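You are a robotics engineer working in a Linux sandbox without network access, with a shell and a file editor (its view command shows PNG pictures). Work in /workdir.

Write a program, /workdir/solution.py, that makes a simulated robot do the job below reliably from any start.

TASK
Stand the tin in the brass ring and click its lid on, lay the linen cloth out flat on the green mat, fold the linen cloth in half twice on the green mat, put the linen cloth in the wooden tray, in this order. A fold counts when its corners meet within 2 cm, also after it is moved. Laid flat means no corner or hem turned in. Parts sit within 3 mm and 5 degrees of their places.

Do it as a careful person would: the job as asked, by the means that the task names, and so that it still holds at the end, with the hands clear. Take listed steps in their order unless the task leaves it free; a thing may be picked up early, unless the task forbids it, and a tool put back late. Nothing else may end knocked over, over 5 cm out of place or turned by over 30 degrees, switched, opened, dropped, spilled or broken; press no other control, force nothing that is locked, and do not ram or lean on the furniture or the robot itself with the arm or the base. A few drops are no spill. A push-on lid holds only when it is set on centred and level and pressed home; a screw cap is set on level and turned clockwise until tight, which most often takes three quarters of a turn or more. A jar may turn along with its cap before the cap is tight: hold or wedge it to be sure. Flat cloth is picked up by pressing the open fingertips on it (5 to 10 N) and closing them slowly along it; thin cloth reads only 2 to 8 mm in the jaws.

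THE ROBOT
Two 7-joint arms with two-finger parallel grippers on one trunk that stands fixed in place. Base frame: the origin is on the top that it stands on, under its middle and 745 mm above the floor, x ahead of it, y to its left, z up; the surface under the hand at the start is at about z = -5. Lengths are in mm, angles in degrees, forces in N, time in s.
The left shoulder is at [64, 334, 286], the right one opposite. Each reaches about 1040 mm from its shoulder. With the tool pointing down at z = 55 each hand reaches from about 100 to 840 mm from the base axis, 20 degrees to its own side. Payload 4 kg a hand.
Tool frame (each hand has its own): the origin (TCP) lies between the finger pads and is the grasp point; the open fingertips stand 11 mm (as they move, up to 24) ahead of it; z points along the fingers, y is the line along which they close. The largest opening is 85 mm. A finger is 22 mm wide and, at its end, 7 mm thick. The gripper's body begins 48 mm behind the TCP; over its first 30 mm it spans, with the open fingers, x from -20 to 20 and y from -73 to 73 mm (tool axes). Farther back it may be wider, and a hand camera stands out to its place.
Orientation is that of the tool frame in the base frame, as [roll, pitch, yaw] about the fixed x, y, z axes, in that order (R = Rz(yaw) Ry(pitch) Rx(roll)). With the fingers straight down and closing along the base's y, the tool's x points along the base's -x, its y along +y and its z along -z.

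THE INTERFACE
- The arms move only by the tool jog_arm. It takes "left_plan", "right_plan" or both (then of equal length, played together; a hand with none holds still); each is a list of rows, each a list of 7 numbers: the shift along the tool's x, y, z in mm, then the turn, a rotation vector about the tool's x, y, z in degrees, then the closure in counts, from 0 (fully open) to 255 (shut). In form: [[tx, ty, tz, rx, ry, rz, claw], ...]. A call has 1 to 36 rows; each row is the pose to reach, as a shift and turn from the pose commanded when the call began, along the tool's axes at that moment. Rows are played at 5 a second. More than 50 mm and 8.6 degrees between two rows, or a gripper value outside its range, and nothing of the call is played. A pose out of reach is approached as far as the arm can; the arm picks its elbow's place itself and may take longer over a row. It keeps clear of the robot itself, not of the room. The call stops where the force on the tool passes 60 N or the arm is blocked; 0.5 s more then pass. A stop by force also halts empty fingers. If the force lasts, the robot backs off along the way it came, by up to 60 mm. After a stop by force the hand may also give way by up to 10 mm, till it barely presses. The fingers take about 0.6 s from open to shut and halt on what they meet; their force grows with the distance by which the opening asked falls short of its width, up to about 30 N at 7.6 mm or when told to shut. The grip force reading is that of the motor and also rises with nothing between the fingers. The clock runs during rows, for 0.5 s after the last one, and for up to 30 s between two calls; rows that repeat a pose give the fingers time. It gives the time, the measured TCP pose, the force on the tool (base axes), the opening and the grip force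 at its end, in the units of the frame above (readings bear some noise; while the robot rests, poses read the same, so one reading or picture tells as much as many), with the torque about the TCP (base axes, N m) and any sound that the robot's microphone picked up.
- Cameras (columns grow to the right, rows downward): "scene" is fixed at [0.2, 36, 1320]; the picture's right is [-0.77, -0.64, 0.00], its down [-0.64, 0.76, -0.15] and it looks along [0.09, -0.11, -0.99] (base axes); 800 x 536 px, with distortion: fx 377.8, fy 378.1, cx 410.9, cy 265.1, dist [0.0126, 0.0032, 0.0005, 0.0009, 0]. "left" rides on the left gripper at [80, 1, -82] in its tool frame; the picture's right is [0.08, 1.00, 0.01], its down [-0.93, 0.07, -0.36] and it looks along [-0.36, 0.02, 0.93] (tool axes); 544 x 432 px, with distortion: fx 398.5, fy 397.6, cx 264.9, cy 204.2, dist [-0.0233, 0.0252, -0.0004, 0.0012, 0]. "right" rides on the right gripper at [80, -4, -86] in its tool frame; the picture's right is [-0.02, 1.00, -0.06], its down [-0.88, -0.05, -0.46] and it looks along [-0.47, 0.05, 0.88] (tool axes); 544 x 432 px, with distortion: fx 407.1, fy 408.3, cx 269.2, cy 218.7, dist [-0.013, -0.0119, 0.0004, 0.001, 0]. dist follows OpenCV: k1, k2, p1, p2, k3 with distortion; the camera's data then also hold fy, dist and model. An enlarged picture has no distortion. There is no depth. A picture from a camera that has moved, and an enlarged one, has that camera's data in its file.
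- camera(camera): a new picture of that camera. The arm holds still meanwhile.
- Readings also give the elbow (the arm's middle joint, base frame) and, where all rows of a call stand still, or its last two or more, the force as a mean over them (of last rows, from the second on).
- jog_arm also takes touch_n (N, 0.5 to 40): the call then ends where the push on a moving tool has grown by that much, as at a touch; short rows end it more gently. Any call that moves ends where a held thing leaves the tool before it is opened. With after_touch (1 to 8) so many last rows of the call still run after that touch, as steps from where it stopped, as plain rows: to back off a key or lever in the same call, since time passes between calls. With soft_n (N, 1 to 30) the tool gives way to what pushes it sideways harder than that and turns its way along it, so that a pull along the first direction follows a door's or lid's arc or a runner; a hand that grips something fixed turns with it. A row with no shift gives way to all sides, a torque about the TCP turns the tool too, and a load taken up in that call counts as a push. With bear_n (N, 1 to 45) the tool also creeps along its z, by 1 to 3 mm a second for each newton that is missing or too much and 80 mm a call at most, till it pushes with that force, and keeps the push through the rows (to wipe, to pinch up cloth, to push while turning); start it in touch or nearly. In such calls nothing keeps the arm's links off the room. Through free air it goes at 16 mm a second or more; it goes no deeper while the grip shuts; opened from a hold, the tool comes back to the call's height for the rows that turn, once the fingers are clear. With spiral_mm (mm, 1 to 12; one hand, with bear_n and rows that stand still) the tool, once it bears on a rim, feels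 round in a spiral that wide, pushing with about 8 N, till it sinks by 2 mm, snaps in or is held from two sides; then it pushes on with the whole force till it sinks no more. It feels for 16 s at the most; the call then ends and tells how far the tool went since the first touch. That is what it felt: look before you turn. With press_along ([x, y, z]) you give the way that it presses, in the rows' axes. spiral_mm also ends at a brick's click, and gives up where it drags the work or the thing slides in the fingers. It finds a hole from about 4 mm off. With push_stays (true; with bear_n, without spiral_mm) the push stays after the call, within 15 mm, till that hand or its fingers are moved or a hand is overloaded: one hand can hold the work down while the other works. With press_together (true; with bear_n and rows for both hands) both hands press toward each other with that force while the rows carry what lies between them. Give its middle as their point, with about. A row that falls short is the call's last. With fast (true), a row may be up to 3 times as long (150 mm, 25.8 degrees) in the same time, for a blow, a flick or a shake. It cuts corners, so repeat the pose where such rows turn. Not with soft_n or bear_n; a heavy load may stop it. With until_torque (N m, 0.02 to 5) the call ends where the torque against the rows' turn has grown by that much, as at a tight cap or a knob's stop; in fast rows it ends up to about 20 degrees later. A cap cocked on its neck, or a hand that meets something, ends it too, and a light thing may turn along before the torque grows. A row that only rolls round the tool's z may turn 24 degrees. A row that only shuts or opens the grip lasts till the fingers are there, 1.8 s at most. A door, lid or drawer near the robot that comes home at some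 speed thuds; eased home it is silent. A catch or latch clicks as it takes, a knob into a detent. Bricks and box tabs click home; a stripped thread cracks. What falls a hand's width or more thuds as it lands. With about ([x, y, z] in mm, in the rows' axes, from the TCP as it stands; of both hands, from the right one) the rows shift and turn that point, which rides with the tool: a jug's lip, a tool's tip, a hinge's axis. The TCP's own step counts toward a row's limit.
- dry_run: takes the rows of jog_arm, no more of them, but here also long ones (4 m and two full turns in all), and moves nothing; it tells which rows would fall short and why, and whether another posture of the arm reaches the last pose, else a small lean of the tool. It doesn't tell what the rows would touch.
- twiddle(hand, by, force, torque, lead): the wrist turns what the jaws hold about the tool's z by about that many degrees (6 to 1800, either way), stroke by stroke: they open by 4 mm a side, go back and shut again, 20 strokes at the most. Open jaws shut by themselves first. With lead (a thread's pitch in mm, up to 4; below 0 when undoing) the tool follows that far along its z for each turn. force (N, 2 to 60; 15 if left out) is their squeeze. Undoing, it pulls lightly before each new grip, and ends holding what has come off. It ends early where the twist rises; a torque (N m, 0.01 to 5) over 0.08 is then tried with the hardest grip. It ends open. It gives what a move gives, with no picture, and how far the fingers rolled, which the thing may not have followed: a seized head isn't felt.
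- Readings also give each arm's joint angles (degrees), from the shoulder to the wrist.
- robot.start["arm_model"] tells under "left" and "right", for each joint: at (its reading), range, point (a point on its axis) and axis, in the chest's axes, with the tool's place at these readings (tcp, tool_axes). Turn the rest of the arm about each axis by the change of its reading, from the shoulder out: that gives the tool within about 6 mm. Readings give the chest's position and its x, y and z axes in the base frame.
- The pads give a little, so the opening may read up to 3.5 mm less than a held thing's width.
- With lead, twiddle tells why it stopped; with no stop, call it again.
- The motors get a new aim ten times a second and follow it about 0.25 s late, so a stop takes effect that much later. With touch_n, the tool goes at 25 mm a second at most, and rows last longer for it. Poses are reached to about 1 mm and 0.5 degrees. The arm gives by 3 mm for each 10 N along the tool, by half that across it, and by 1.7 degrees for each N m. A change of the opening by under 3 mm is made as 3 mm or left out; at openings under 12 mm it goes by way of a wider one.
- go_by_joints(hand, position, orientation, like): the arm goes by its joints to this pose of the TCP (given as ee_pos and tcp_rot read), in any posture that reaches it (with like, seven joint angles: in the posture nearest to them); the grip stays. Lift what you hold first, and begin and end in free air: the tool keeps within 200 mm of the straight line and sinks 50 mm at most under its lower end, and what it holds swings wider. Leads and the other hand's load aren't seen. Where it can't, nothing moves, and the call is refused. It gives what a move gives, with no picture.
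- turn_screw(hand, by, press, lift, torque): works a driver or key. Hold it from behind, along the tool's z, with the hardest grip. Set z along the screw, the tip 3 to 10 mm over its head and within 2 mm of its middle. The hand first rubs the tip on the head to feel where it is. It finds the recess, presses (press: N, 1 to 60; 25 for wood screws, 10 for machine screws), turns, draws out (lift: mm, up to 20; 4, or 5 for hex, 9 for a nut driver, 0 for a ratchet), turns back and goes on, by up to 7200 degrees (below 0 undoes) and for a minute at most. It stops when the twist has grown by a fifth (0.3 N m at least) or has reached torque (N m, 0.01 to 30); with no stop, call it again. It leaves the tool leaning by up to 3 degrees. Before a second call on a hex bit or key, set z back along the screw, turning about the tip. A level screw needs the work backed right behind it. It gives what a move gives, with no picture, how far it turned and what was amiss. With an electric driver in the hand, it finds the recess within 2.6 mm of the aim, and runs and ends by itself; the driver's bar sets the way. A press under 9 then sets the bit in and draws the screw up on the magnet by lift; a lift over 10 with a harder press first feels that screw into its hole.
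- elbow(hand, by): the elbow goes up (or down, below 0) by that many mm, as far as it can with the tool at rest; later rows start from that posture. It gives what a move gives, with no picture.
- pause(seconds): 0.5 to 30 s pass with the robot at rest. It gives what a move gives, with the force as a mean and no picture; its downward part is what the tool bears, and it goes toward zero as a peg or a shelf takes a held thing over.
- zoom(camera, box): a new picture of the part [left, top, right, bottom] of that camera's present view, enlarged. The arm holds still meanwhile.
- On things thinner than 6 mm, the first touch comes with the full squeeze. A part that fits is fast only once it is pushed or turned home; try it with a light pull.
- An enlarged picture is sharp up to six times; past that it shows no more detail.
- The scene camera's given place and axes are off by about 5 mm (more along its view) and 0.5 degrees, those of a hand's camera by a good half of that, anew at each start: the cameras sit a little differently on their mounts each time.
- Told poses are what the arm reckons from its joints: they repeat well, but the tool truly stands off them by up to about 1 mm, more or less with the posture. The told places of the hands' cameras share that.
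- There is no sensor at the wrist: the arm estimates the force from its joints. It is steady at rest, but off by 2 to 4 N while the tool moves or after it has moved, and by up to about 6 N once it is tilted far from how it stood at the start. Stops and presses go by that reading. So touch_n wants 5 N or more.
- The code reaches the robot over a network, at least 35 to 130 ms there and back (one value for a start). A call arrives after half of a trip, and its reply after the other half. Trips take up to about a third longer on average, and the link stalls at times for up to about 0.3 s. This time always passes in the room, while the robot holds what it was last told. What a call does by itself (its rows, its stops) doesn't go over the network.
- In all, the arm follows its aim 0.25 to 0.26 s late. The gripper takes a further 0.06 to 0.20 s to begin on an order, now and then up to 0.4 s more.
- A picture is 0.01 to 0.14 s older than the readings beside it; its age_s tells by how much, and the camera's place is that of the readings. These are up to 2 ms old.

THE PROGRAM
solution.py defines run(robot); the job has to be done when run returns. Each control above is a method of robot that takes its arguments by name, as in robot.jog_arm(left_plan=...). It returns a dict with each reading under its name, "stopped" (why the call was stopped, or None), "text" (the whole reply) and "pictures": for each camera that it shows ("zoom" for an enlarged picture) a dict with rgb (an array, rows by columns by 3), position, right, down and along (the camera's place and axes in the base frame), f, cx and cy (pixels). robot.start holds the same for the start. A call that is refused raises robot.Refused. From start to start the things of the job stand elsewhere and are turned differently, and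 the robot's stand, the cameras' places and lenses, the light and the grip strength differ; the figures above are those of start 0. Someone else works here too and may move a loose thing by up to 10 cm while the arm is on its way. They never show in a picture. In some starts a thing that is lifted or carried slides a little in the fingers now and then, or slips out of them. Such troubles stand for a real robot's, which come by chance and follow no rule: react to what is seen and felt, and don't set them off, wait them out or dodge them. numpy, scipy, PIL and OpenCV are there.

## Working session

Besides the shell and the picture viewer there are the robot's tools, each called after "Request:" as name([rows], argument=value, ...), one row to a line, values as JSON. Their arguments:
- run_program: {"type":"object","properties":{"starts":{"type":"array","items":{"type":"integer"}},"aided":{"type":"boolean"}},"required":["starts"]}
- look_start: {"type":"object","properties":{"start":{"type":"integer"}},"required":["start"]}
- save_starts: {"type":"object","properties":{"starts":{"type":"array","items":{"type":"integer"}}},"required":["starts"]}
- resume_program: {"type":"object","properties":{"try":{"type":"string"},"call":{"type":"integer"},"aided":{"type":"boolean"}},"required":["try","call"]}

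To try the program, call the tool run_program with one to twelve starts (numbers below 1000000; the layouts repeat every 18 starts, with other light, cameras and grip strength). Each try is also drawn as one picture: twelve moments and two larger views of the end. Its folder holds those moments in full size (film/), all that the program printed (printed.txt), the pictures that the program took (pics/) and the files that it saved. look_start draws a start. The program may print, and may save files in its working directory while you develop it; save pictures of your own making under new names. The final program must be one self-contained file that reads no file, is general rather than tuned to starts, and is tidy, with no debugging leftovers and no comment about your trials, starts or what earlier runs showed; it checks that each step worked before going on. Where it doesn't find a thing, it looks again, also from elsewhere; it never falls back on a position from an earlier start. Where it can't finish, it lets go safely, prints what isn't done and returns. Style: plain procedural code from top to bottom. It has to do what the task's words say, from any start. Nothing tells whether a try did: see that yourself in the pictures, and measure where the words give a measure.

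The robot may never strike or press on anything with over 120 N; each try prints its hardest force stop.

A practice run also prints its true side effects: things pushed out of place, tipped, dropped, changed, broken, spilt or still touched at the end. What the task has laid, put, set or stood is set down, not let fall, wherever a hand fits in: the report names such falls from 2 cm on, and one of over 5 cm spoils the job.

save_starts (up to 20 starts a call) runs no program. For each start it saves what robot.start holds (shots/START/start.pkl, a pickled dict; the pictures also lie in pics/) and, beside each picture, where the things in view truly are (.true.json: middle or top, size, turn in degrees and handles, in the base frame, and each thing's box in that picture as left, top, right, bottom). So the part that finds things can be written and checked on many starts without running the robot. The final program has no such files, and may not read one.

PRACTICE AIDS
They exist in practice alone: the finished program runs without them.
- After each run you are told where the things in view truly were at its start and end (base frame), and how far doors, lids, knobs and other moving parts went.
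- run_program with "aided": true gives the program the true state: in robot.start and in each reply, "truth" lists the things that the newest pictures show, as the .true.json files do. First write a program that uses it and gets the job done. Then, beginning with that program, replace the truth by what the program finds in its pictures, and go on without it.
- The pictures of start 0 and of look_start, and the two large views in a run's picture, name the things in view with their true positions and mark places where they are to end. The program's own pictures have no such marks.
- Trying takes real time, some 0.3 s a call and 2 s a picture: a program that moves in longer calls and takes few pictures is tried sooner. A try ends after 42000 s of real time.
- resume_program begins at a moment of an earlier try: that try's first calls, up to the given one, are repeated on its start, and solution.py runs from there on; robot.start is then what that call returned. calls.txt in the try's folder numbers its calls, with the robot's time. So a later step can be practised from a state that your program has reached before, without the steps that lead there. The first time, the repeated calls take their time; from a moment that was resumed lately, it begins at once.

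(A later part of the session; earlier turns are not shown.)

```bash
cd /workdir; cat src/f_fold.py src/y_run.py src/z_dev.py dev/guard.py
```

```text
# ---------------------------------------------------------------- folding the cloth and putting it away

OVERHANG = 20  # how far an end of the cloth is put over the table's edge, to be taken there by its faces
INSET = 21  # how far from the corners of that end the hands take it


def finger_pose(xy, height, yaw, opening, tilt, splay):
    """The pose with the front fingertip at xy. Tilt points the fingers to the rear, splay points them to the tray."""
    q = np.array([0, 0, 0, yaw, 0, 0, claw(opening)], float)
    pads = Rotation.from_euler('ZX', [yaw, tilt], degrees=True)
    axes = (pads * Rotation.from_euler('Y', splay, degrees=True)).as_matrix() @ np.diag([-1., 1., -1.])
    turned, q[4:6] = yaw_and_lean(axes)
    q[3] += wrap(turned - yaw)
    q[:3] = (lifted(xy, S['z0'] + height) + pads.apply([0, opening / 2, 11 * np.sin(np.radians(splay))])
             - axes[:, 2] * tip_ahead(opening))
    return q


def near_enough(hand, *poses):
    return all((joints := posture(hand, q)) is not None and joints[3] > 19 and joints[5] < 111 for q in poses)


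def play_rows(rows):
    if play({hand: [row[hand] for row in rows] for hand in HANDS}):
        raise Mishap('a move with the cloth was stopped')


def ends_of(corners):
    """The rear and the front corners, the left one first in each pair."""
    order = corners[np.argsort(corners @ S['v'])]
    return [two[np.argsort(-two @ S['u'])] for two in (order[:2], order[2:])]


def folded_ends(cloth, square):
    """The ends of the folded cloth. Layers that do not cover each other show in the size of its outline."""
    if cloth is None:
        raise Mishap('the folded cloth was not found')
    corners, wavy, blunt = four_sides(cloth)
    rear, front = ends_of(corners)
    sizes = side_lengths(corners) if square else np.array([length(left - right) for left, right in (rear, front)])
    excess = sizes - S['side'] / 2
    log('NOTE', 'excess', excess.round(), 'wavy %.0f blunt %.0f' % (wavy, blunt.max()), 'gap', log_gap(square))
    if excess.min() < -29 or excess.max() > (34 if square else 31) or wavy > 30 or blunt.max() > 32:
        raise Mishap('the folded cloth\'s corners do not meet')
    return rear, front


def scoop_poses(hand, along, overhang, tilt, splay):
    """The poses by which the front finger gets under an overhanging end, those that shut the jaws, and where they do."""
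    def at(out, height, opening=wide_open(tilt)):
        return finger_pose(spot(along, S['table edge'] + out), height, heading(S['u']), opening, tilt, splay)

    cos, sin = way(tilt)
    deep = min(wide_open(tilt) * sin - 7, 32)
    if tilt < 38:  # the rear finger is on the cloth and has to stand still, so the front one comes in as the jaws close
        travel = min((13 + deep * sin / cos) * cos ** 2, overhang + 6)
        closed = travel / cos
    else:
        travel, closed = overhang + 6, 0
    under, gap = overhang + 10 - travel, wide_open(tilt) - closed
    pin = np.interp(tilt, [15, 30, 55], [overhang - 30, overhang - 26, 4])
    level = np.interp(tilt, [30, 55], [4 + 11 * abs(way(splay)[1]), 0])
    pinning = max(under - pin, 0) / cos
    around = ([at(overhang + 12 - 60 * cos, 110), at(overhang + 11, 25)]
              + [at(under + travel * (1 - t), t * closed * sin - deep, gap + closed * (1 - t)) for t in np.linspace(0, 1, 5)]
              + [at(under, level - pinning * sin, gap)])
    shutting = [at(pin + min(w, pinning) * cos, level - min(w, pinning) * sin, w)
                for w in (*np.linspace(gap, 29, 6), 25, 21, 17, 13, 0, 0)]
    return around, shutting, pin


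def wide_open(tilt):
    return 85 if tilt < 45 else 70


def edge_tilt(hand, along, overhang, splay):
    """The flattest tilt with which the hand can work at the table's edge."""
    for tilt in range(60, 7, -1):
        around, shutting, _ = scoop_poses(hand, along, overhang, tilt, splay)
        if near_enough(hand, *around, *shutting):
            break
    return tilt


def take_at_edge(front, overhangs, splays):
    """Take all layers of the overhanging end near its two corners. Returns where each hand holds it, and its tilt."""
    places = {hand: corner @ S['u'] - SIDE[hand] * INSET for hand, corner in zip(HANDS, front)}
    tilts = {hand: edge_tilt(hand, places[hand], overhangs[hand], splays[hand]) for hand in HANDS}
    plans = {hand: scoop_poses(hand, places[hand], overhangs[hand], tilts[hand], splays[hand]) for hand in HANDS}
    around, shutting = ([dict(zip(HANDS, both)) for both in zip(plans['left'][k], plans['right'][k])] for k in (0, 1))
    log('tilts', tilts, splays)
    jump('right', around[0]['right'])
    jump('left', changed(around[0]['left'], around[0]['left'][:2] + S['u'] * 30))
    if play(in_step(around, 15, 7)):
        raise Mishap('the way round the table\'s edge was blocked')
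    log_hand('under'); log_peek('right'); log_peek('left')
    play_rows(shutting)
    log_hand('taken'); log_peek('right'); log_peek('left')
    check_held()
    return {hand: spot(places[hand], S['table edge'] + plans[hand][2]) for hand in HANDS}, tilts


def toward_right_foot(along):
    """How much (-1 to 1) the right hand's work at the table's edge should give way along the mat for its reach."""
    off = FOOT['right'] - spot(along, 0)
    return np.clip(off @ S['u'] / 120, -1, 1) * np.interp(-off @ S['v'], [560, 615], [0, 1])


def fold_once(corners):
    """Lift the cloth by the middles of two opposite hems and lay it across the mat, one end over the table's edge."""
    middles = (corners + np.roll(corners, -1, 0)) / 2
    left, right = middles[np.argmax(middles @ S['u']) - np.array([0, 2])]
    middle, axis, span = (left + right) / 2, heading(left - right), length(left - right) - 26
    axis, across, turns = heading(S['u']) + wrap(axis - heading(S['u'])), heading(S['u']) - 90, (0, 180)
    goals = {hand: q for hand, turn in zip(HANDS, turns)
             for q in pinch_poses(hand, middle + SIDE[hand] * way(axis) * span / 2, axis) if abs(q[3] - axis - turn) < 1}
    if len(goals) < 2:
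        raise Mishap('the middles of the hems are out of reach')
    pinch(goals)
    half = S['side'] / 2
    rest = spot(S['work'] - 84 + 55 * toward_right_foot(S['work'] - 35), S['table edge'] + OVERHANG - half + 2)
    air = rest + S['u'] * 215 + S['v'] * 25

    def at(xy, angle, height):
        return pair(xy, angle, span - 2, height, turns)

    carry([at(middle, axis, 30), at(middle, axis, half + 15)], 25)
    check_held()
    carry([at(middle + (air - middle) * t, axis + (across - axis) * t, half + 15) for t in np.linspace(0, 1, 9)], 25)
    carry([at(rest + (air - rest) * t, across, height) for t, height in ((.86, half - 25), (.23, 25), (.12, 8), (0, 6))], 18)
    check_held()
    log_hand('laid')
    let_go(across)
    log('FOLD1')
    return folded_ends(look_at_cloth(rest + S['u'] * 65 - S['v'] * 10, 480), square=False)


def fold_again(rear, front):
    """Take both layers of the overhanging end by its corners and lay it on the other end."""
    half, square, give = S['side'] / 2, heading(S['u']), min(toward_right_foot(front[1] @ S['u']), 0)
    splays = {'left': 14 - 16 * give, 'right': 10 * give}
    if np.abs(rear @ S['v'] + 2 * half - 6 - S['front'] - S['table edge'] - OVERHANG).max() > 13:
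        raise Mishap('the end of the cloth does not lie at the table\'s edge')
    held, tilts = take_at_edge(front, dict.fromkeys(HANDS, OVERHANG), splays)
    turn = wrap(heading(front.mean(0) - rear.mean(0)) + 90 - square)
    goal = {hand: corner + way(square + turn) * (2 - SIDE[hand] * INSET)
            + way(square + turn - 90) * ((spot(0, S['table edge'] + OVERHANG) - held[hand]) @ S['v'] + 14)
            for hand, corner in zip(HANDS, rear)}

    def one(hand, t, height, opening, last_tilt):
        return finger_pose(held[hand] + (goal[hand] - held[hand]) * t, height, square + turn * t, opening,
                           np.interp(t, [0, .6], [tilts[hand], last_tilt]), splays[hand])

    last = {hand: next((tilt for tilt in range(0, 24, 2) if usable(hand, one(hand, 1, 9, 34, tilt))), 24) for hand in HANDS}

    def at(t, height, opening=0):
        return {hand: one(hand, t, height, opening, last[hand]) for hand in HANDS}

    carry([at(.03, 30), at(.2, .55 * half), at(.42, .8 * half), at(.6, .8 * half), at(.97, 30), at(1, 20), at(1, 9)], 16)
    log_hand('over'); log_peek('right'); log_peek('left')
    check_held()
    play({hand: [at(1, 9, w)[hand] for w in (13, 20, 27, 34, 34)] for hand in HANDS})
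    lift_off()
    log('FOLD2', last)
    return folded_ends(look_at_cloth(rear.mean(0) + S['v'] * half / 2, 380), square=True)


def push(path):
    """Push with the left hand's open jaws as a fence on the mat, along a path of (xy, heading)."""
    def fence(xy, angle, back=0, height=0):
        return hold_pose('left', xy - way(angle) * (7 + back), height, angle, 85)

    park('right')
    set_down({'left': fence(*path[0], 21)})
    level = pose('left')[2] - fence(*path[0], 21)[2] - 2
    if move('left', fence(*path[0], 21, level), *(fence(*point, 0, level) for point in path), step=9):
        raise Mishap('the folded cloth could not be pushed')
    log_hand('pushed %.1f' % level, 'left'); log_peek('left')
    move('left', fence(*path[-1], 0, level + 5), fence(*path[-1], 14, level + 7), fence(*path[-1], 16, 50), step=15)


def push_to_edge(rear, front):
    """Push the folded cloth by its closed side through a quarter turn, until its open side overhangs the table.

    Returns the corners at the mat's edge and how far the cloth overhangs at each.
    """
    middle, widths = (rear + front).mean(0) / 2, np.array([length(left - right) for left, right in (rear, front)])
    first, last = heading(S['u']) + wrap(heading(front[1] - rear[1]) + 90 - heading(S['u'])), heading(S['u']) - 90
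    pivot, line = middle + way(first - 90) * 105, S['table edge'] + OVERHANG + 5 - widths.mean()
    path = [(pivot + way(angle + 90) * 125 - way(angle) * widths.mean() / 2, angle) for angle in np.linspace(first, last, 25)]
    for _ in range(3):
        goal = spot(path[-1][0] @ S['u'], line)
        push(path + [(goal, last)])
        rear, front = folded_ends(look_at_cloth(goal + S['v'] * 65 - S['u'] * 15, 380), square=False)
        overhangs = rear @ S['v'] + widths - 3 - S['front'] - S['table edge']
        log('overhangs', dict(zip(HANDS, overhangs)))
        if overhangs.max() > OVERHANG + 16:
            break
        if overhangs.min() > OVERHANG - 5:
            return front, dict(zip(HANDS, overhangs))
        path = [(spot((rear + front).mean(0) / 2 @ S['u'], (rear @ S['v']).min() - S['front']), last)]
    raise Mishap('the folded cloth does not lie at the table\'s edge')


def put_in_tray(front, overhangs):
    """Take the folded cloth by its open side, all four corners in one hand, and draw it in over the tray's rear rim."""
    half, square = S['side'] / 2, heading(S['u'])
    bay, angle, size = S['bay']
    angle = square + wrap(angle - square)
    ahead, rim = way(angle - 90), -size[1] / 2 - TRAY_WALL
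    lines = {hand: bay + way(angle) * SIDE[hand] * (length(front[0] - front[1]) / 2 - INSET) for hand in HANDS}
    splays, last = {'right': min(16 * toward_right_foot(front[1] @ S['u']), 0)}, {'left': 25, 'right': 0}
    for hand in ('right', 'left'):
        splays.setdefault(hand, abs(splays['right']) + 14)
        while splays[hand] < 60 and not near_enough(hand, *(
                finger_pose(lines[hand] + ahead * out, height, angle, 0, last[hand], splays[hand])
                for out, height in ((rim - 25, half + 35), (half / 2 + 5, 45)))):
            splays[hand] += 1
    held, tilts = take_at_edge(front, overhangs, splays)
    flaps = {hand: (spot(0, S['table edge'] + overhangs[hand]) - held[hand]) @ S['v'] for hand in HANDS}

    def lifting(t, height):
        return {hand: finger_pose(held[hand] - (S['v'] * 70 + S['u'] * 90 * t) * t, height - flaps[hand], square, 0,
                                  tilts[hand] * (1 - t) + last[hand] * t, splays[hand]) for hand in HANDS}

    def laying(out, height, bent=0, opening=0):
        return {hand: finger_pose(lines[hand] + ahead * (out + opening - bent * flaps[hand]), height - (1 - bent) * flaps[hand],
                                  angle, opening, last[hand], splays[hand]) for hand in HANDS}

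    carry([lifting(.15, 55), lifting(.55, half - 10), lifting(1, half + 35)], 18)
    check_held()
    log_hand('hung'); log_peek('scene')
    carry([laying(rim - 22, half + 40)], 20)
    carry([laying(rim - 22, half + 12), laying(rim + 15, half), laying(half / 2 - 30, 45, 1), laying(half / 2, 25, 1),
           laying(half / 2, TRAY_FLOOR + 6, 1)], 16)
    log_hand('in tray'); log_peek('left')
    check_held()
    play({hand: [laying(half / 2, TRAY_FLOOR + up, 1, w)[hand] for up, w in ((6, 13), (6, 22), (6, 22), (12, 22), (40, 22))]
          for hand in HANDS})
    play(in_step([{hand: changed(hand, pose(hand)[:2] + S['u'] * 45 - S['v'] * 30, rise=90) for hand in HANDS}], 25, 7))
    park('left')
    log('TRAY'); log_tag('bay')
    cloth = find_cloth_in_bay(look_at(bay, 360))
    log_cloth(cloth)
    folded_ends(cloth, square=True)
    if cloth['hidden'].mean() > .2:
        raise Mishap('the cloth lies on the tray\'s rim')


def fold_flat(corners):
    front, overhangs = push_to_edge(*fold_again(*fold_once(corners)))
    survey_tray('lid on the tin')
    put_in_tray(front, overhangs)


def fold_and_put_away():
    for _ in range(1):
        try:
            return fold_flat(lay_flat())
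        except Mishap as mishap:
            log('MISHAP', mishap)
            put_down()
    raise GiveUp('the cloth could not be folded and put away neatly')


def wake_up(robot):
    S.update({'robot': robot, 'reply': robot.start, 'z0': 0., 'mount error': np.zeros(6), 'heard': '',
              'claw': {hand: claw(robot.start[hand + '_width']) for hand in HANDS},
              'pressed': {hand: 0 for hand in HANDS},
              'dice': np.random.default_rng(0), 'fetches': 0, 'crumpled': []})
    q = pose('right')
    S['mount'] = reframed(robot.start['pictures']['right'], -tool_axes(q).T @ q[:3], tool_axes(q).T)


def run(robot):
    robot = Counted(robot)  # dev
    wake_up(robot)
    survey_mat()
    calibrate_camera()
    survey_tray('ring')
    survey_edges()
    stand_tin_in_ring()
    click_lid_on()
    survey_tray('lid on the tin')
    S['work'] = max((corners_of(*S['tray']) @ S['u']).max() + 195, FOOT['right'] @ S['u'] - 50)
    log('WORK', S['work'])
    feel_table_edge()
    fold_and_put_away()
import sys, pickle, time, os
_log = open('log.txt', 'a') if not os.environ.get('OFFLINE') else sys.stdout
_t0 = time.time()
def log(*a):
    if not os.environ.get('QUIET'): print(*[np.round(x, 1).tolist() if isinstance(x, np.ndarray) else round(float(x), 2) if isinstance(x, (float, np.floating)) else x for x in a], file=_log, flush=True)
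def log_reply():
    r = S['reply']
    extra = {k: v for k, v in r.items() if not k.startswith(('left_', 'right_', 'chest')) and k not in ('text', 'clock', 'truth', 'pictures') and v and 'joints allow' not in k and not k.startswith('stopped in')}
    if extra and not (len(extra) == 1 and 'as much as was asked' in str(extra)): log('   !', r['clock'], str(extra)[:260])
def log_hand(tag, *hands):
    r = S['reply']
    for h in hands or HANDS:
        log(tag, h[0], 't', r['clock'], 'rt %.0f' % (time.time() - _t0), 'call', S['robot'].calls, pose(h), 'F', r[h + '_ft_force'], 'w', r[h + '_width'], r[h + '_grip_force'], 'J', np.round(r[h + '_joint angles']).astype(int).tolist())
def log_shot(shot, reply):
    S['n'] = S.get('n', 0) + 1
    S['truth'] = reply.get('truth', [])
    state = {k: v for k, v in S.items() if k not in ('robot', 'mount', 'reply')}
    state['mount'] = {k: v for k, v in S['mount'].items() if k != 'rgb'}; state['reply'] = {k: v for k, v in S['reply'].items() if k != 'pictures'}
    pickle.dump(dict(pic=shot, tag=S.get('tag', ''), S=state, call=S['robot'].calls, last=dict(truth=S['truth'])), open('snap%02d.pkl' % S['n'], 'wb'))
    log('  snap', S['n'], S.get('tag', ''), 'call', S['robot'].calls, 't', S['reply']['clock'])
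def log_tag(t): S['tag'] = t
def truth(name, key='centre'):
    for t in S.get('truth', []):
        if t['name'] == name and key in t: return t
def log_truth(*names):
    for n in names:
        t = truth(n)
        if t: log('    TRUE', n, {k: v for k, v in t.items() if k not in ('name', 'box', 'corners')})
class Counted:
    def __init__(self, robot): self.robot = robot; self.calls = 0; self.start = robot.start; self.Refused = robot.Refused
    def __getattr__(self, name):
        def call(**kw):
            self.calls += 1
            return getattr(self.robot, name)(**kw)
        return call
def resume(robot, path):
    S.update(pickle.load(open(path, 'rb'))['S']); S['robot'] = Counted(robot); S['n'] = 0
    r = S['reply'] = robot.start if 'left_width' in robot.start else S['robot'].pause(seconds=.5)
    S['claw'] = {h: (255 if r[h + '_width'] < 10 else claw(r[h + '_width'] - 12) if r[h + '_grip_force'] > 10 else claw(round(r[h + '_width']))) for h in HANDS}
    S['pressed'] = {h: 0 for h in HANDS}
def uv(p): return [round(float(np.dot(p[:2], S['u']) - S['work'])), round(float(np.dot(p[:2], S['v']) - S['front']))] + [round(z - S['z0']) for z in p[2:]]
def log_cloth(cloth):
    t = truth('linen cloth')
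    if t: log('CLOTH', t['lies_open'], 'top', round(t['top_z'] - S['z0']), [uv(p) for p in t['own_corners']])
    if cloth is not None:
        c, wavy, blunt = four_sides(cloth)
        log('   seen', side_lengths(c).round(), 'wavy %.1f blunt %.1f' % (wavy, blunt.max()), 'hidden', cloth['hidden'].sum(), [uv(p) for p in c])
def log_peek(cam):
    if cam == "scene": return log_zoom(tip_place(pose("left")), 200, 150)
    S['truth'] = S['robot'].camera(camera=cam).get('truth', []); log_cloth(None)
def fake_state(robot, st):
    import json
    T = sum([json.load(open(f'/workdir/shots/{st}/pics/000_{c}.true.json'))['things'] for c in ('scene', 'left', 'right')], [])
    class R: start = pickle.load(open(f'/workdir/shots/{st}/start.pkl', 'rb'))
    wake_up(R); S['robot'] = Counted(robot); r = S['reply'] = S['robot'].pause(seconds=.5)
    S['claw'] = {h: claw(round(r[h + '_width'])) for h in HANDS}
    m = [t for t in T if t['name'] == 'green mat'][0]; t = T[0]; b = [t for t in T if t['name'] == 'wooden tray' and 'top' in t][0]
    u, v = way(m['yaw']), way(m['yaw'] - 90); c = np.array(m['top'][:2])
    S.update({'u': u, 'v': v, 'front': c @ v + 340, 'back': c @ v - 340, 'end': c @ u - 480, 'far end': c @ u + 480, 'z0': m['top'][2], 'tray': (np.array(t['centre'][:2]), t['yaw'], np.array(t['size'][:2])), 'bay': (np.array(b['top'][:2]), b['yaw'], np.array(b['size']))})
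    S['work'] = max((corners_of(*S['tray']) @ S['u']).max() + 195, FOOT['right'] @ S['u'] - 50)
def log_zoom(c, rad=230, z=0):
    if 'scene' not in S: S['scene'] = {k: v for k, v in S['robot'].camera(camera='scene')['pictures']['scene'].items() if k != 'rgb'}
    px = project(S['scene'], circle(c, rad, z)); lo = np.maximum(px.min(0), 0); hi = np.minimum(px.max(0), [800, 536])
    S['truth'] = S['robot'].zoom(camera='scene', box=[int(lo[0]), int(lo[1]), int(hi[0]), int(hi[1])]).get('truth', []); log_cloth(None)
def log_gap(square):
    t = truth('linen cloth')
    if not t: return None
    P = np.array(t['own_corners']); D = np.linalg.norm(P[:, None] - P, axis=-1)
    return round(D.max()) if square or t['lies_open'] < .35 else round(np.sort(D, 1)[:, 1].max())
_run = run
def run(robot):
    import traceback
    try: _run(robot)
    except Exception: log('CRASH', traceback.format_exc()[-900:])
    log_hand('END')
```

```bash
cd /workdir; cat src/b_vision.py src/c_tin.py
```

```text
# ---------------------------------------------------------------- pictures

def reframed(picture, origin, axes):
    """The picture with its camera's place and axes carried out of the frame given."""
    turned = {key: axes @ picture[key] for key in ('right', 'down', 'along')}
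    return dict(picture, position=origin + axes @ picture['position'], **turned)


def with_mount_error(shot, error):
    """A hand camera's picture, with the camera shifted and turned on its bracket."""
    axes = tool_axes(shot['pose'])
    turn = Rotation.from_rotvec(axes @ error[3:], degrees=True).as_matrix()
    return reframed(shot, shot['position'] + axes @ error[:3] - turn @ shot['position'], turn)


def snap():
    """A new picture from the right hand's camera."""
    reply = S['robot'].camera(camera='right')
    shot = with_mount_error(dict(reply['pictures']['right'], pose=pose('right')), S['mount error'])
    log_shot(shot, reply)
    return shot


def view_pose(xy, height, yaw):
    """A pose of the right hand whose camera looks at xy from about straight above, or None."""
    mount = S['mount']
    ray = unit(mount['along'] - .12 * mount['down'])
    q = np.array([0, 0, 0, yaw, 0, 0, 0.])
    aim = tool_axes(q) @ ray
    upright = -unit(aim[:2]) * np.degrees(np.arccos(-aim[2]))
    for slant in (0, 4, -4, 8, -8, 12, -12, 16, -16, 20, -20, 25, -25, 30):
        q[4:6] = upright + unit(xy - FOOT['right']) * slant
        aim = tool_axes(q) @ ray
        q[:3] = lifted(xy, S['z0']) + aim * height / aim[2] - tool_axes(q) @ mount['position']
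        if in_reach('right', q):
            return q
    return None


def look_at(xy, height, turn=0):
    """Take the right hand's camera over xy, its picture's top toward the mat's front, and take a picture."""
    for extra in (0, -20, 20, -45, 45, -90):
        q = view_pose(xy, height, heading(-S['v']) % 360 + turn + extra)
        if q is not None:
            if length((pose('right') - q)[:6]) > 3 or S['claw']['right']:
                jump('right', q)
            return snap()
    raise GiveUp('the camera cannot be taken to where it has to look')


def project(picture, points):
    d = np.asarray(points, float) - picture['position']
    depth = np.maximum(d @ picture['along'], 1)
    x, y = d @ picture['right'] / depth, d @ picture['down'] / depth
    if picture.get('dist') is not None:
        k1, k2, p1, p2, k3 = picture['dist']
        r = np.minimum(x * x + y * y, 3)
        grown = 1 + k1 * r + k2 * r * r + k3 * r ** 3
        x, y = x * grown + 2 * p1 * x * y + p2 * (r + 2 * x * x), y * grown + p1 * (r + 2 * y * y) + 2 * p2 * x * y
    return np.stack([picture['cx'] + picture['f'] * x, picture['cy'] + picture.get('fy', picture['f']) * y], -1)


def sample(picture, xy, z):
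    """The logarithm of the colours at a 2D array of points on a level plane, and which of them are in view."""
    pixels = np.float32(project(picture, lifted(xy, z)))
    seen = ((pixels > 1) & (pixels < np.array(picture['rgb'].shape[1::-1]) - 2)).all(-1)
    rgb = cv2.remap(np.float32(picture['rgb']), pixels, None, cv2.INTER_LINEAR, borderMode=cv2.BORDER_REPLICATE)
    return np.log(rgb + 8), seen


def shadow(picture, points, z):
    """Where points appear on the level plane z."""
    eye, points = np.asarray(picture['position']), np.asarray(points, float)
    return (eye + (points - eye) * ((eye[2] - z) / np.maximum(eye[2] - points[..., 2], 20))[..., None])[..., :2]


def covered(view, points):
    """The cells of a plan view inside the convex hull of these points."""
    cells = np.clip((np.asarray(points) - view['grid'][0, 0]) / view['step'], -9000, 9000)
    mask = np.zeros(view['seen'].shape, np.uint8)
    return cv2.fillConvexPoly(mask, cv2.convexHull(np.int32(np.round(cells))), 1) > 0


def cells(view, points):
    ij = np.int32(np.round((np.asarray(points) - view['grid'][0, 0]) / view['step']))
    ij = np.clip(ij, 0, len(view['grid']) - 1)
    return ij[..., 1], ij[..., 0]


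def plan_view(picture, middle, half, z, step=1):
    """The picture redrawn as seen from straight above, with its own hand's fingers counted as not seen."""
    ticks = np.arange(-half, half + 1, step, dtype=float)
    grid = np.stack(np.meshgrid(ticks, ticks), -1) + middle
    colour, seen = sample(picture, grid, z)
    view = dict(picture=picture, grid=grid, step=step, z=z, colour=blur(colour, .8), seen=seen)
    if 'pose' in picture:
        q = picture['pose']
        for side in (-1, 1):
            finger = np.array([[x, side * y, d] for x in (-15, 15) for y in (39, 66) for d in (-50, 14)])
            view['seen'] &= ~covered(view, shadow(picture, q[:3] + finger @ tool_axes(q).T, z))
    return view


def blur(image, sigma):
    return cv2.GaussianBlur(np.float32(image), (0, 0), sigma)


def grown(mask, by):
    """The mask widened by so many cells, or narrowed if that is below zero."""
    if by < 0:
        return ~grown(~mask, -by)
    return cv2.distanceTransform(np.uint8(~mask), cv2.DIST_L2, 5) <= by


def largest(mask):
    count, labels, stats, _ = cv2.connectedComponentsWithStats(np.uint8(mask))
    return labels == 1 + np.argmax(stats[1:, cv2.CC_STAT_AREA]) if count > 1 else mask


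def outline(view, mask):
    """The outline of a mask, anticlockwise, with a point at every step."""
    points = max(cv2.findContours(np.uint8(mask), cv2.RETR_EXTERNAL, cv2.CHAIN_APPROX_NONE)[0], key=len)[:, 0]
    if cv2.contourArea(points, True) < 0:
        points = points[::-1]
    points = ndimage.gaussian_filter1d(np.float64(points), 1.2, axis=0, mode='wrap')
    points = np.vstack([points, points[:1]])
    run = np.r_[0, np.cumsum(np.linalg.norm(np.diff(points, axis=0), axis=1))]
    even = np.stack([np.interp(np.arange(run[-1]), run, points[:, k]) for k in (0, 1)], -1)
    return view['grid'][0, 0] + even * view['step']


def fit_rectangle(points, angles, slack):
    """The rectangle whose sides run through most outline points: (middle, angle, size, share of points on it)."""
    middle, best = (points.min(0) + points.max(0)) / 2, None
    for angle in angles:
        sides, share = [], 0
        for normal in way(angle + np.array([0, 180, 90, 270])):
            reach = (points - middle) @ normal
            votes = ndimage.gaussian_filter1d(np.float64(np.bincount(np.int32(reach[reach > 10] + .5))), slack,
                                              mode='constant')
            sides.append(np.argmax(votes))
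            share += votes.max() * 2.5 * slack / len(points)
        if best is None or share > best[3]:
            shift = way(angle) * (sides[0] - sides[1]) / 2 + way(angle + 90) * (sides[2] - sides[3]) / 2
            best = middle + shift, angle, np.array([sides[0] + sides[1], sides[2] + sides[3]], float), share
    return best


def corners_of(middle, angle, size):
    halves = np.array([[1, 1], [-1, 1], [-1, -1], [1, -1]]) * size / 2
    return middle + halves @ way(np.array([angle, angle + 90]))


# ---------------------------------------------------------------- the mat, the tray and the round things

GREEN = np.float32([-.65, 1, -.35])

MAT_SIZE = np.array([960, 680])
TRAY_FLOOR, TRAY_RIM, TRAY_WALL = 6, 24, 6.5

# For each round thing: the usual height of its top over the mat and the mix of colours in which it stands out.
ROUND = {'ring': (18, [-1, 2, 0]), 'tin': (36, [0, 1, 0]), 'lid': (18, [1, -1.7, .7]), 'lid on the tin': (40, [1, -1.7, .7])}


def find_round(name, picture):
    """Where a round thing appears at its usual height: (xy, radius), or None."""
    height, mix = ROUND[name]
    z = S['z0'] + height
    middle = shadow(picture, picture['position'] + picture['along'] * 100, z)
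    view = plan_view(picture, middle, int(min(.9 * (picture['position'][2] - z), 380)), z, 1.5)
    image = view['colour'] @ np.float32(mix)

    def around(radius):
        return np.array([np.roll(image, -np.int32(np.round(d[::-1] * radius / 1.5)), (0, 1))
                         for d in way(np.arange(0, 360, 22.5))])

    best = 0
    inside = grown(view['seen'], -20)
    for radius in (27, 29.5, 32, 34.5) if name == 'ring' else (24.5, 27, 29.5):
        if name == 'ring':
            steps = around(radius) - np.maximum(around(radius - 6), around(radius + 6))
        else:
            steps = (np.minimum(around(radius - 5), around(radius - 9) + .2)
                     - np.maximum(around(radius + 5), around(radius + 13)))
        score = np.sort(steps, 0)[2:7].mean(0) * inside
        if score.max() > best:
            best, xy, found = score.max(), view['grid'][np.unravel_index(score.argmax(), score.shape)], radius
    log('    round', name, round(float(best), 2))
    return fit_circle(name, picture, xy, found) if best > .18 else None


def fit_circle(name, picture, xy, radius):
    """Fit the ring's bright top, the tin's rim or the circle that is printed on the lid."""
    rays = way(np.arange(0, 360, 5.))
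    share, sigma, order = {'ring': (1, 25, 2), 'tin': (1, 7, 1)}.get(name, (.85, 7, 2))
    radius *= share
    for span in (4, .8):
        radii = radius + np.arange(-18, 18, .1)
        colour, _ = sample(picture, xy + rays[:, None] * radii[:, None], S['z0'] + ROUND[name][0])
        profile = colour @ ROUND['ring'][1] if name == 'ring' else colour[..., 1]
        answer = -ndimage.gaussian_filter1d(profile - profile.mean(), sigma, axis=1, order=order, truncate=5)
        answer = np.sqrt(np.maximum(answer, 0))
        ticks = np.linspace(-span, span, 17)
        trials = np.stack(np.meshgrid(ticks, ticks, ticks), -1).reshape(-1, 3)
        columns = np.int32(180.5 + 10 * (trials[:, :2] @ rays.T + trials[:, 2:]))
        best = trials[answer[np.arange(len(rays)), columns].sum(1).argmax()]
        xy, radius = xy + best[:2], radius + best[2]
    return xy, radius / share


def find_mat(picture, share):
    """The direction of the green mat's long sides and the points of the mat that are in view, or None."""
    view = plan_view(picture, np.array([150., -50.]), 900, S['z0'], 3)
    green = view['colour'][..., 1] - view['colour'][..., 0]
    near = view['seen'] & (np.linalg.norm(view['grid'] - [150, -50], axis=-1) < 200)
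    mat, rest = np.percentile(green[near], 60), np.percentile(green[view['seen']], 45)
    glaring = view['colour'][..., 0] > np.log(252)
    mask = grown(grown(view['seen'] & ~glaring & (green > rest + share * (mat - rest)), -4), 4)
    mask &= largest(grown(mask, 12))
    if mat - rest < .08 or mask.sum() * view['step'] ** 2 < 150000:
        return None
    angle = fit_rectangle(outline(view, grown(grown(mask, 20), -20)), np.arange(0, 90, .5), 4)[1]
    points = view['grid'][mask]
    angle = max(angle, angle + 90, key=lambda a: np.std(points @ way(a)))
    size = np.ptp(np.percentile(points @ way(np.array([angle, angle + 90])).T, [.3, 99.7], axis=0), axis=0)
    return (angle, points) if np.abs(size / MAT_SIZE - .98).max() < .07 else None


def find_mat_edge(picture, point, outward):
    """The exact line of one of the mat's edges near a guess: a point on it and its outward direction."""
    along, out = np.arange(-260, 261, 4.)[:, None, None], np.arange(-45, 46.)
    best = -1
    for angle in heading(outward) + np.arange(-2, 2.1, .25):
        colour, seen = sample(picture, point + along * way(angle + 90) + out[:, None] * way(angle), S['z0'])
        drop = -ndimage.gaussian_filter1d(colour[..., 1] - colour[..., 0], 1.5, axis=1, order=1)
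        drop = (np.clip(drop, -.1, .1) * seen).sum(0)
        if drop.max() > best:
            best, line = drop.max(), (point + out[drop.argmax()] * way(angle), way(angle))
    return line


def find_tray(picture, ring):
    """The rectangle of the tray's rim: the patch of wood in which the ring stands."""
    view = plan_view(picture, ring, 340, S['z0'] + TRAY_RIM)
    tint = view['colour'] @ np.float32([[1, 0], [-1, 1], [0, -1]])
    away = np.linalg.norm(view['grid'] - ring, axis=-1)
    wood = np.median(tint[(away > 40) & (away < 60)], axis=0)
    mask = view['seen'] & (np.linalg.norm((tint - wood) * [1, .6], axis=-1) < .16)
    mask |= view['seen'] & (tint[..., 0] > wood[0])
    mask = largest(grown(grown(ndimage.binary_fill_holes(grown(mask, 2) | (away < 38)), -52), 50))
    if mask.sum() < 30000:
        return None
    middle, angle, size, share = fit_rectangle(outline(view, mask), np.arange(0, 90, .5), 1.5)
    if size[0] < size[1]:
        angle, size = angle + 90, size[::-1]
    if way(angle) @ (middle - ring) < 0:
        angle += 180
    log('    tray', middle.round(), angle, size, round(share, 2), round(size[0] / 2 - way(angle) @ (middle - ring)))
    ring_to_end = size[0] / 2 - way(angle) @ (middle - ring)
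    return (middle, angle, size) if 30 < ring_to_end < 56 and 1.2 < size[0] / size[1] < 1.42 else None


# ---------------------------------------------------------------- getting to know the table

def survey_mat():
    """Find the mat with the scene camera and feel for its height."""
    park('left')
    for aside in (0, 25, -25):
        picture = S['robot'].camera(camera='scene')['pictures']['scene']
        found = find_mat(picture, .6) or find_mat(picture, .8) or find_mat(picture, .4)
        if found:
            break
        jump('right', np.array([*FOOT['right'] + way(aside) * 460, 300, 180 + aside, 0, 0, 0]))
    else:
        raise GiveUp('the green mat was not found')
    angle, points = found
    S['v'] = way(wrap(angle + 90, 180))
    S['u'] = way(heading(S['v']) + 90)
    S['back'], S['front'] = np.percentile(points @ S['v'], [.3, 99.7])
    S['end'], S['far end'] = np.percentile(points @ S['u'], [.3, 99.7])
    bare = spot(S['end'] + 300, -200)
    q = tip_pose(bare, 0, middle_yaw('right', bare), 0)
    jump('right', changed(q, height=150))
    move('right', changed(q, rise=40), changed(q, rise=22), step=25)
    if not touch_down('right', q, beyond=25):
        raise GiveUp('the mat was not felt')
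    S['z0'] = pose('right')[2] - tip_ahead(0)
    log('mat', heading(S['u']), S['front'], S['end'], S['z0'])


def search(name, guesses):
    """Look for a round thing at the places given, and then all over the table's reachable part."""
    elsewhere = [spot(S['end'] + along, out) for along in (-50, 250, -250) for out in (-130, -380)]
    for xy in list(guesses) + elsewhere:
        found = find_round(name, look_at(xy, 420))
        if found is not None:
            return found[0]
    raise GiveUp('the %s was not found' % name)


def locate(name, guess):
    """The middle and the radius of a round thing, measured from close above it."""
    for _ in range(4):
        found = find_round(name, look_at(guess, 230))
        if found is not None and length(found[0] - guess) < 15:
            log('  at', name, *found); log_truth('wax tin', 'tin lid')
            return found
        guess = search(name, [guess]) if found is None else found[0]
    raise GiveUp('the %s could not be made out' % name)


def calibrate_camera():
    """Find how the right hand's camera sits on its bracket from views of the ring and the lid from several sides."""
    for _ in range(3):
        ring = search('ring', [])
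        sights = []
        for height, turn, aside in ((520, 0, 80), (230, 0, 60), (230, -90, 0), (230, -180, 60), (420, -180, 80)):
            shot = look_at(ring + S['u'] * aside, height, turn)
            sights += [(shot, k, found[0]) for k, name in enumerate(('ring', 'lid'))
                       if (found := find_round(name, shot)) is not None]
        z = S['z0'] + ROUND['ring'][0]
        start = [np.median([xy for _, k, xy in sights if k == n] or [ring], axis=0) for n in (0, 1)]
        sights = [(shot, k, xy) for shot, k, xy in sights if length(xy - start[k]) < 25]

        def misfit(x):
            places = x[6:].reshape(2, 3)
            off = [(project(with_mount_error(shot, x[:6]), places[k]) - project(shot, lifted(xy, z)))
                   * (shot['position'][2] - z) / shot['f'] / .5 for shot, k, xy in sights]
            return np.concatenate([*off, x[:3] / 3, x[3:6] / .3, (places[:, 2] - z) / 2])

        fit = least_squares(misfit, np.r_[np.zeros(6), lifted(start, z).ravel()], loss='soft_l1')
        fit = least_squares(misfit, fit.x, loss='cauchy', f_scale=2)
        log('calibration', len(sights), fit.x[:6].round(2).tolist(), fit.x[6:], fit.fun[:-8] / 2)
        if len(sights) >= 5 and np.percentile(np.abs(fit.fun), 90) < 4:
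            S['mount error'] = fit.x[:6]
            break
    S['ring'] = ring


def survey_tray(mark):
    """Measure the tray and its large bay, going by the round thing that marks the ring's place."""
    for height, turn in ((420, 0), (460, -30), (380, -90), (420, 30), (500, 0)):
        shot = look_at(S['ring'] + S['u'] * 105, height, turn)
        ring = find_round(mark, shot)
        tray = None if ring is None else find_tray(shot, ring[0])
        if tray is not None:
            middle, angle, size = tray
            small_bay = 2 * (size[0] / 2 - way(angle) @ (middle - ring[0])) - TRAY_WALL
            S['ring'], S['tray'] = ring[0], tray
            S['bay'] = middle + way(angle) * small_bay / 2, angle, size - [small_bay, 0] - 2 * TRAY_WALL
            log('bay', *S['bay'], truth('wooden tray', 'top'))
            return
        S['ring'] = search(mark, [S['ring']])
    raise GiveUp('the tray was not found')


def survey_edges():
    """Measure the mat's front edge and its end with the hand camera."""
    tray_end = (corners_of(*S['tray']) @ S['u']).max()
    edge, end = spot(tray_end + 200, 0), spot(S['end'], -450)
    edge, S['v'] = find_mat_edge(look_at(edge - S['v'] * 120, 480), edge, S['v'])
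    S['u'] = way(heading(S['v']) + 90)
    end = find_mat_edge(look_at(end + S['v'] * 90, 480), end, -S['u'])[0]
    S['front'], S['end'] = edge @ S['v'], end @ S['u']
    log('mat', heading(S['u']), S['front'], S['end'], S['z0'])


def feel_table_edge():
    """Feel with the left hand how far the table reaches beyond the mat."""
    q = hold_pose('left', spot(S['work'], 62), -12, heading(S['u']) + 90)
    jump('left', changed(q, height=135))
    move('left', q)
    felt = move('left', changed(q, q[:2] - S['v'] * 70), step=2, touch_n=5)
    edge = tip_place(pose('left')) @ S['v'] - 11
    move('left', q, changed(q, height=135))
    if not felt:
        raise GiveUp('the table\'s edge was not felt')
    log('NOTE edge %.0f' % (edge - S['front']))
    if edge < S['front'] + 5:
        S['front'] = edge - 11
    S['table edge'] = edge - S['front']


# ---------------------------------------------------------------- the tin and its lid

def tray_walls():
    """Points along the tray's walls and its divider."""
    points = []
    for box in (corners_of(*S['tray']), corners_of(*S['bay'])):
        points += [np.linspace(a, b, 60) for a, b in zip(box, np.roll(box, 1, 0))]
    return np.concatenate(points)


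def plan_transfer(xy, radius, obstacles):
    """Poses to take a round thing and to hold it level over the ring, with room for the fingers at both."""
    gap = 2 * radius + 16
    options = []
    for tilt in range(-24, 25, 2):
        for end_yaw in S['tray'][1] + 180 * np.arange(-2, 3):
            ends = [tip_pose(S['ring'], height, end_yaw, 2 * radius, way(end_yaw) * tilt) for height in (15, 130)]
            if not all(in_reach('right', q) and posture('right', q)[3] > 28 for q in ends):
                continue
            for turn in range(-90, 91, 10):
                yaw = end_yaw + turn
                if not all(in_reach('right', tip_pose(xy, height, yaw, gap, way(yaw) * tilt)) for height in (0, 130)):
                    continue
                off = np.abs((obstacles - xy) @ way(np.array([yaw, yaw + 90])).T) - [11, gap / 2 + 12]
                room = off.max(1).min()
                options.append((abs(tilt) + abs(turn) / 10 + 3 * max(6 - room, 0) + abs(end_yaw - 180) / 60,
                                yaw, end_yaw, tilt))
    if not options:
        raise GiveUp('the ring is out of reach')
    return (gap, *min(options)[1:])


def press(force, **options):
    q = pose('right')
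    play({'right': [q] * 8}, bear_n=force, press_along=(tool_axes(q).T @ [0, 0, -1]).tolist(), **options)


def pick_round(name, xy, radius, plan, grip_height, floor):
    """Grip a round thing so high above its foot; where `floor` is None, feel for what it stands on."""
    gap, yaw, _, tilt = plan
    down = tip_pose(xy, floor or 0, yaw, gap, way(yaw) * tilt)
    jump('right', changed(down, rise=115, opening=85))
    move('right', changed(down, rise=55, opening=85))
    still = find_round(name, snap())
    if still is None or length(still[0] - xy) > 7:
        log('moved', still)
        return False
    if move('right', changed(down, rise=42), changed(down, rise=13), step=5, touch_n=12):
        return False
    if floor is None:
        touch_down('right', down)
        floor = pose('right')[2] - down[2]
    grip = tip_pose(xy, floor + grip_height, yaw, 2 * radius, way(yaw) * tilt)
    play({'right': [changed(grip, opening=w) for w in (gap, gap, 2 * radius + 6, 2 * radius, 2 * radius - 12)]})
    log_hand('gripped %.1f' % floor, 'right')
    return abs(opening('right') - 2 * radius) < 7


def seat_round(radius, plan, grip_height, seat):
    """Carry the held thing to the ring and set it down there. True if it went down to its seat."""
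    _, _, yaw, tilt = plan
    home = changed(tip_pose(S['ring'], seat + grip_height, yaw, 2 * radius, way(yaw) * tilt), opening=2 * radius - 12)
    over = changed(home, rise=max(TRAY_RIM + 8 - seat, 16))
    up = changed('right', rise=over[2] - pose('right')[2])
    if move('right', up, up, over, over, changed(home, rise=16), step=20):
        return False
    touch_down('right', home)
    log_hand('touched %.1f' % (pose('right')[2] - home[2]), 'right')
    if pose('right')[2] - home[2] > 4 and abs(opening('right') - 2 * radius) < 7:
        press(8, spiral_mm=7)
        log_hand('seated %.1f' % (pose('right')[2] - home[2]), 'right')
        S['ring'] = S['ring'] + (pose('right') - home)[:2]
    return pose('right')[2] - home[2] < 4 and abs(opening('right') - 2 * radius) < 7


def take_to_ring(name, xy, radius, obstacles, grip_height, seat):
    """Take a round thing to its seat in the ring. One that is there already is lifted and seated anew."""
    plan = plan_transfer(xy, radius, obstacles)
    log('take', name, *plan)
    floor = seat if length(xy - S['ring']) < 20 else None
    seated = pick_round(name, xy, radius, plan, grip_height, floor) and seat_round(radius, plan, grip_height, seat)
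    if S['claw']['right'] > claw(plan[0]) + 1:
        play({'right': [changed('right', opening=w) for w in (2 * radius + 4, plan[0], plan[0])]})
    return seated


def stand_tin_in_ring():
    xy, radius = locate('tin', search('tin', [S['tray'][0]]))
    for attempt in range(8):
        if length(xy - S['ring']) > 60:
            if attempt:
                survey_tray('ring')
            S['ring'] = locate('ring', S['ring'])[0]
        lid = search('lid', [S['tray'][0]])
        obstacles = np.vstack([tray_walls(), lid + way(np.arange(0, 360, 10)) * (radius + 2)])
        seated = take_to_ring('tin', xy, radius, obstacles, 15, TRAY_FLOOR)
        xy = locate('tin', S['ring'] if seated else xy)[0]
        if seated and length(xy - S['ring']) < 7:
            return
    raise GiveUp('the tin would not go into the ring')


def locate_lid(guess):
    """The lid as (name, middle, radius); the name tells whether it lies on the tin."""
    xy = search('lid', [guess])
    name = 'lid on the tin' if length(xy - S['ring']) < 20 else 'lid'
    return (name, *locate(name, xy))


def press_lid_home(xy, radius, seat):
    """Press on the lid's middle with the shut fingertips, harder and harder. True once it clicks."""
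    _, _, yaw, tilt = plan_transfer(xy, radius, tray_walls())
    top = tip_pose(xy, seat + 11, yaw, 0, way(yaw) * tilt)
    jump('right', changed(top, rise=80))
    move('right', changed(top, rise=18))
    touch_down('right', top)
    for force in (15, 30, 45):
        press(force)
        log_hand('pressed %.1f' % (pose('right')[2] - top[2]), 'right')
        if 'snap' in S['heard']:
            return True
    return False


def click_lid_on():
    S['heard'] = ''
    name, xy, radius = locate_lid(S['tray'][0])
    seat = TRAY_FLOOR + .79 * radius
    for attempt in range(8):
        if attempt and length(xy - S['ring']) > 60 and length(locate('tin', S['ring'])[0] - S['ring']) > 7:
            survey_tray('tin')
        seated = take_to_ring(name, xy, radius, tray_walls(), 1.5, seat)
        name, xy, _ = locate_lid(S['ring'])
        if seated and name == 'lid on the tin' and press_lid_home(xy, radius, seat):
            return
    raise GiveUp('the lid would not click on')
```

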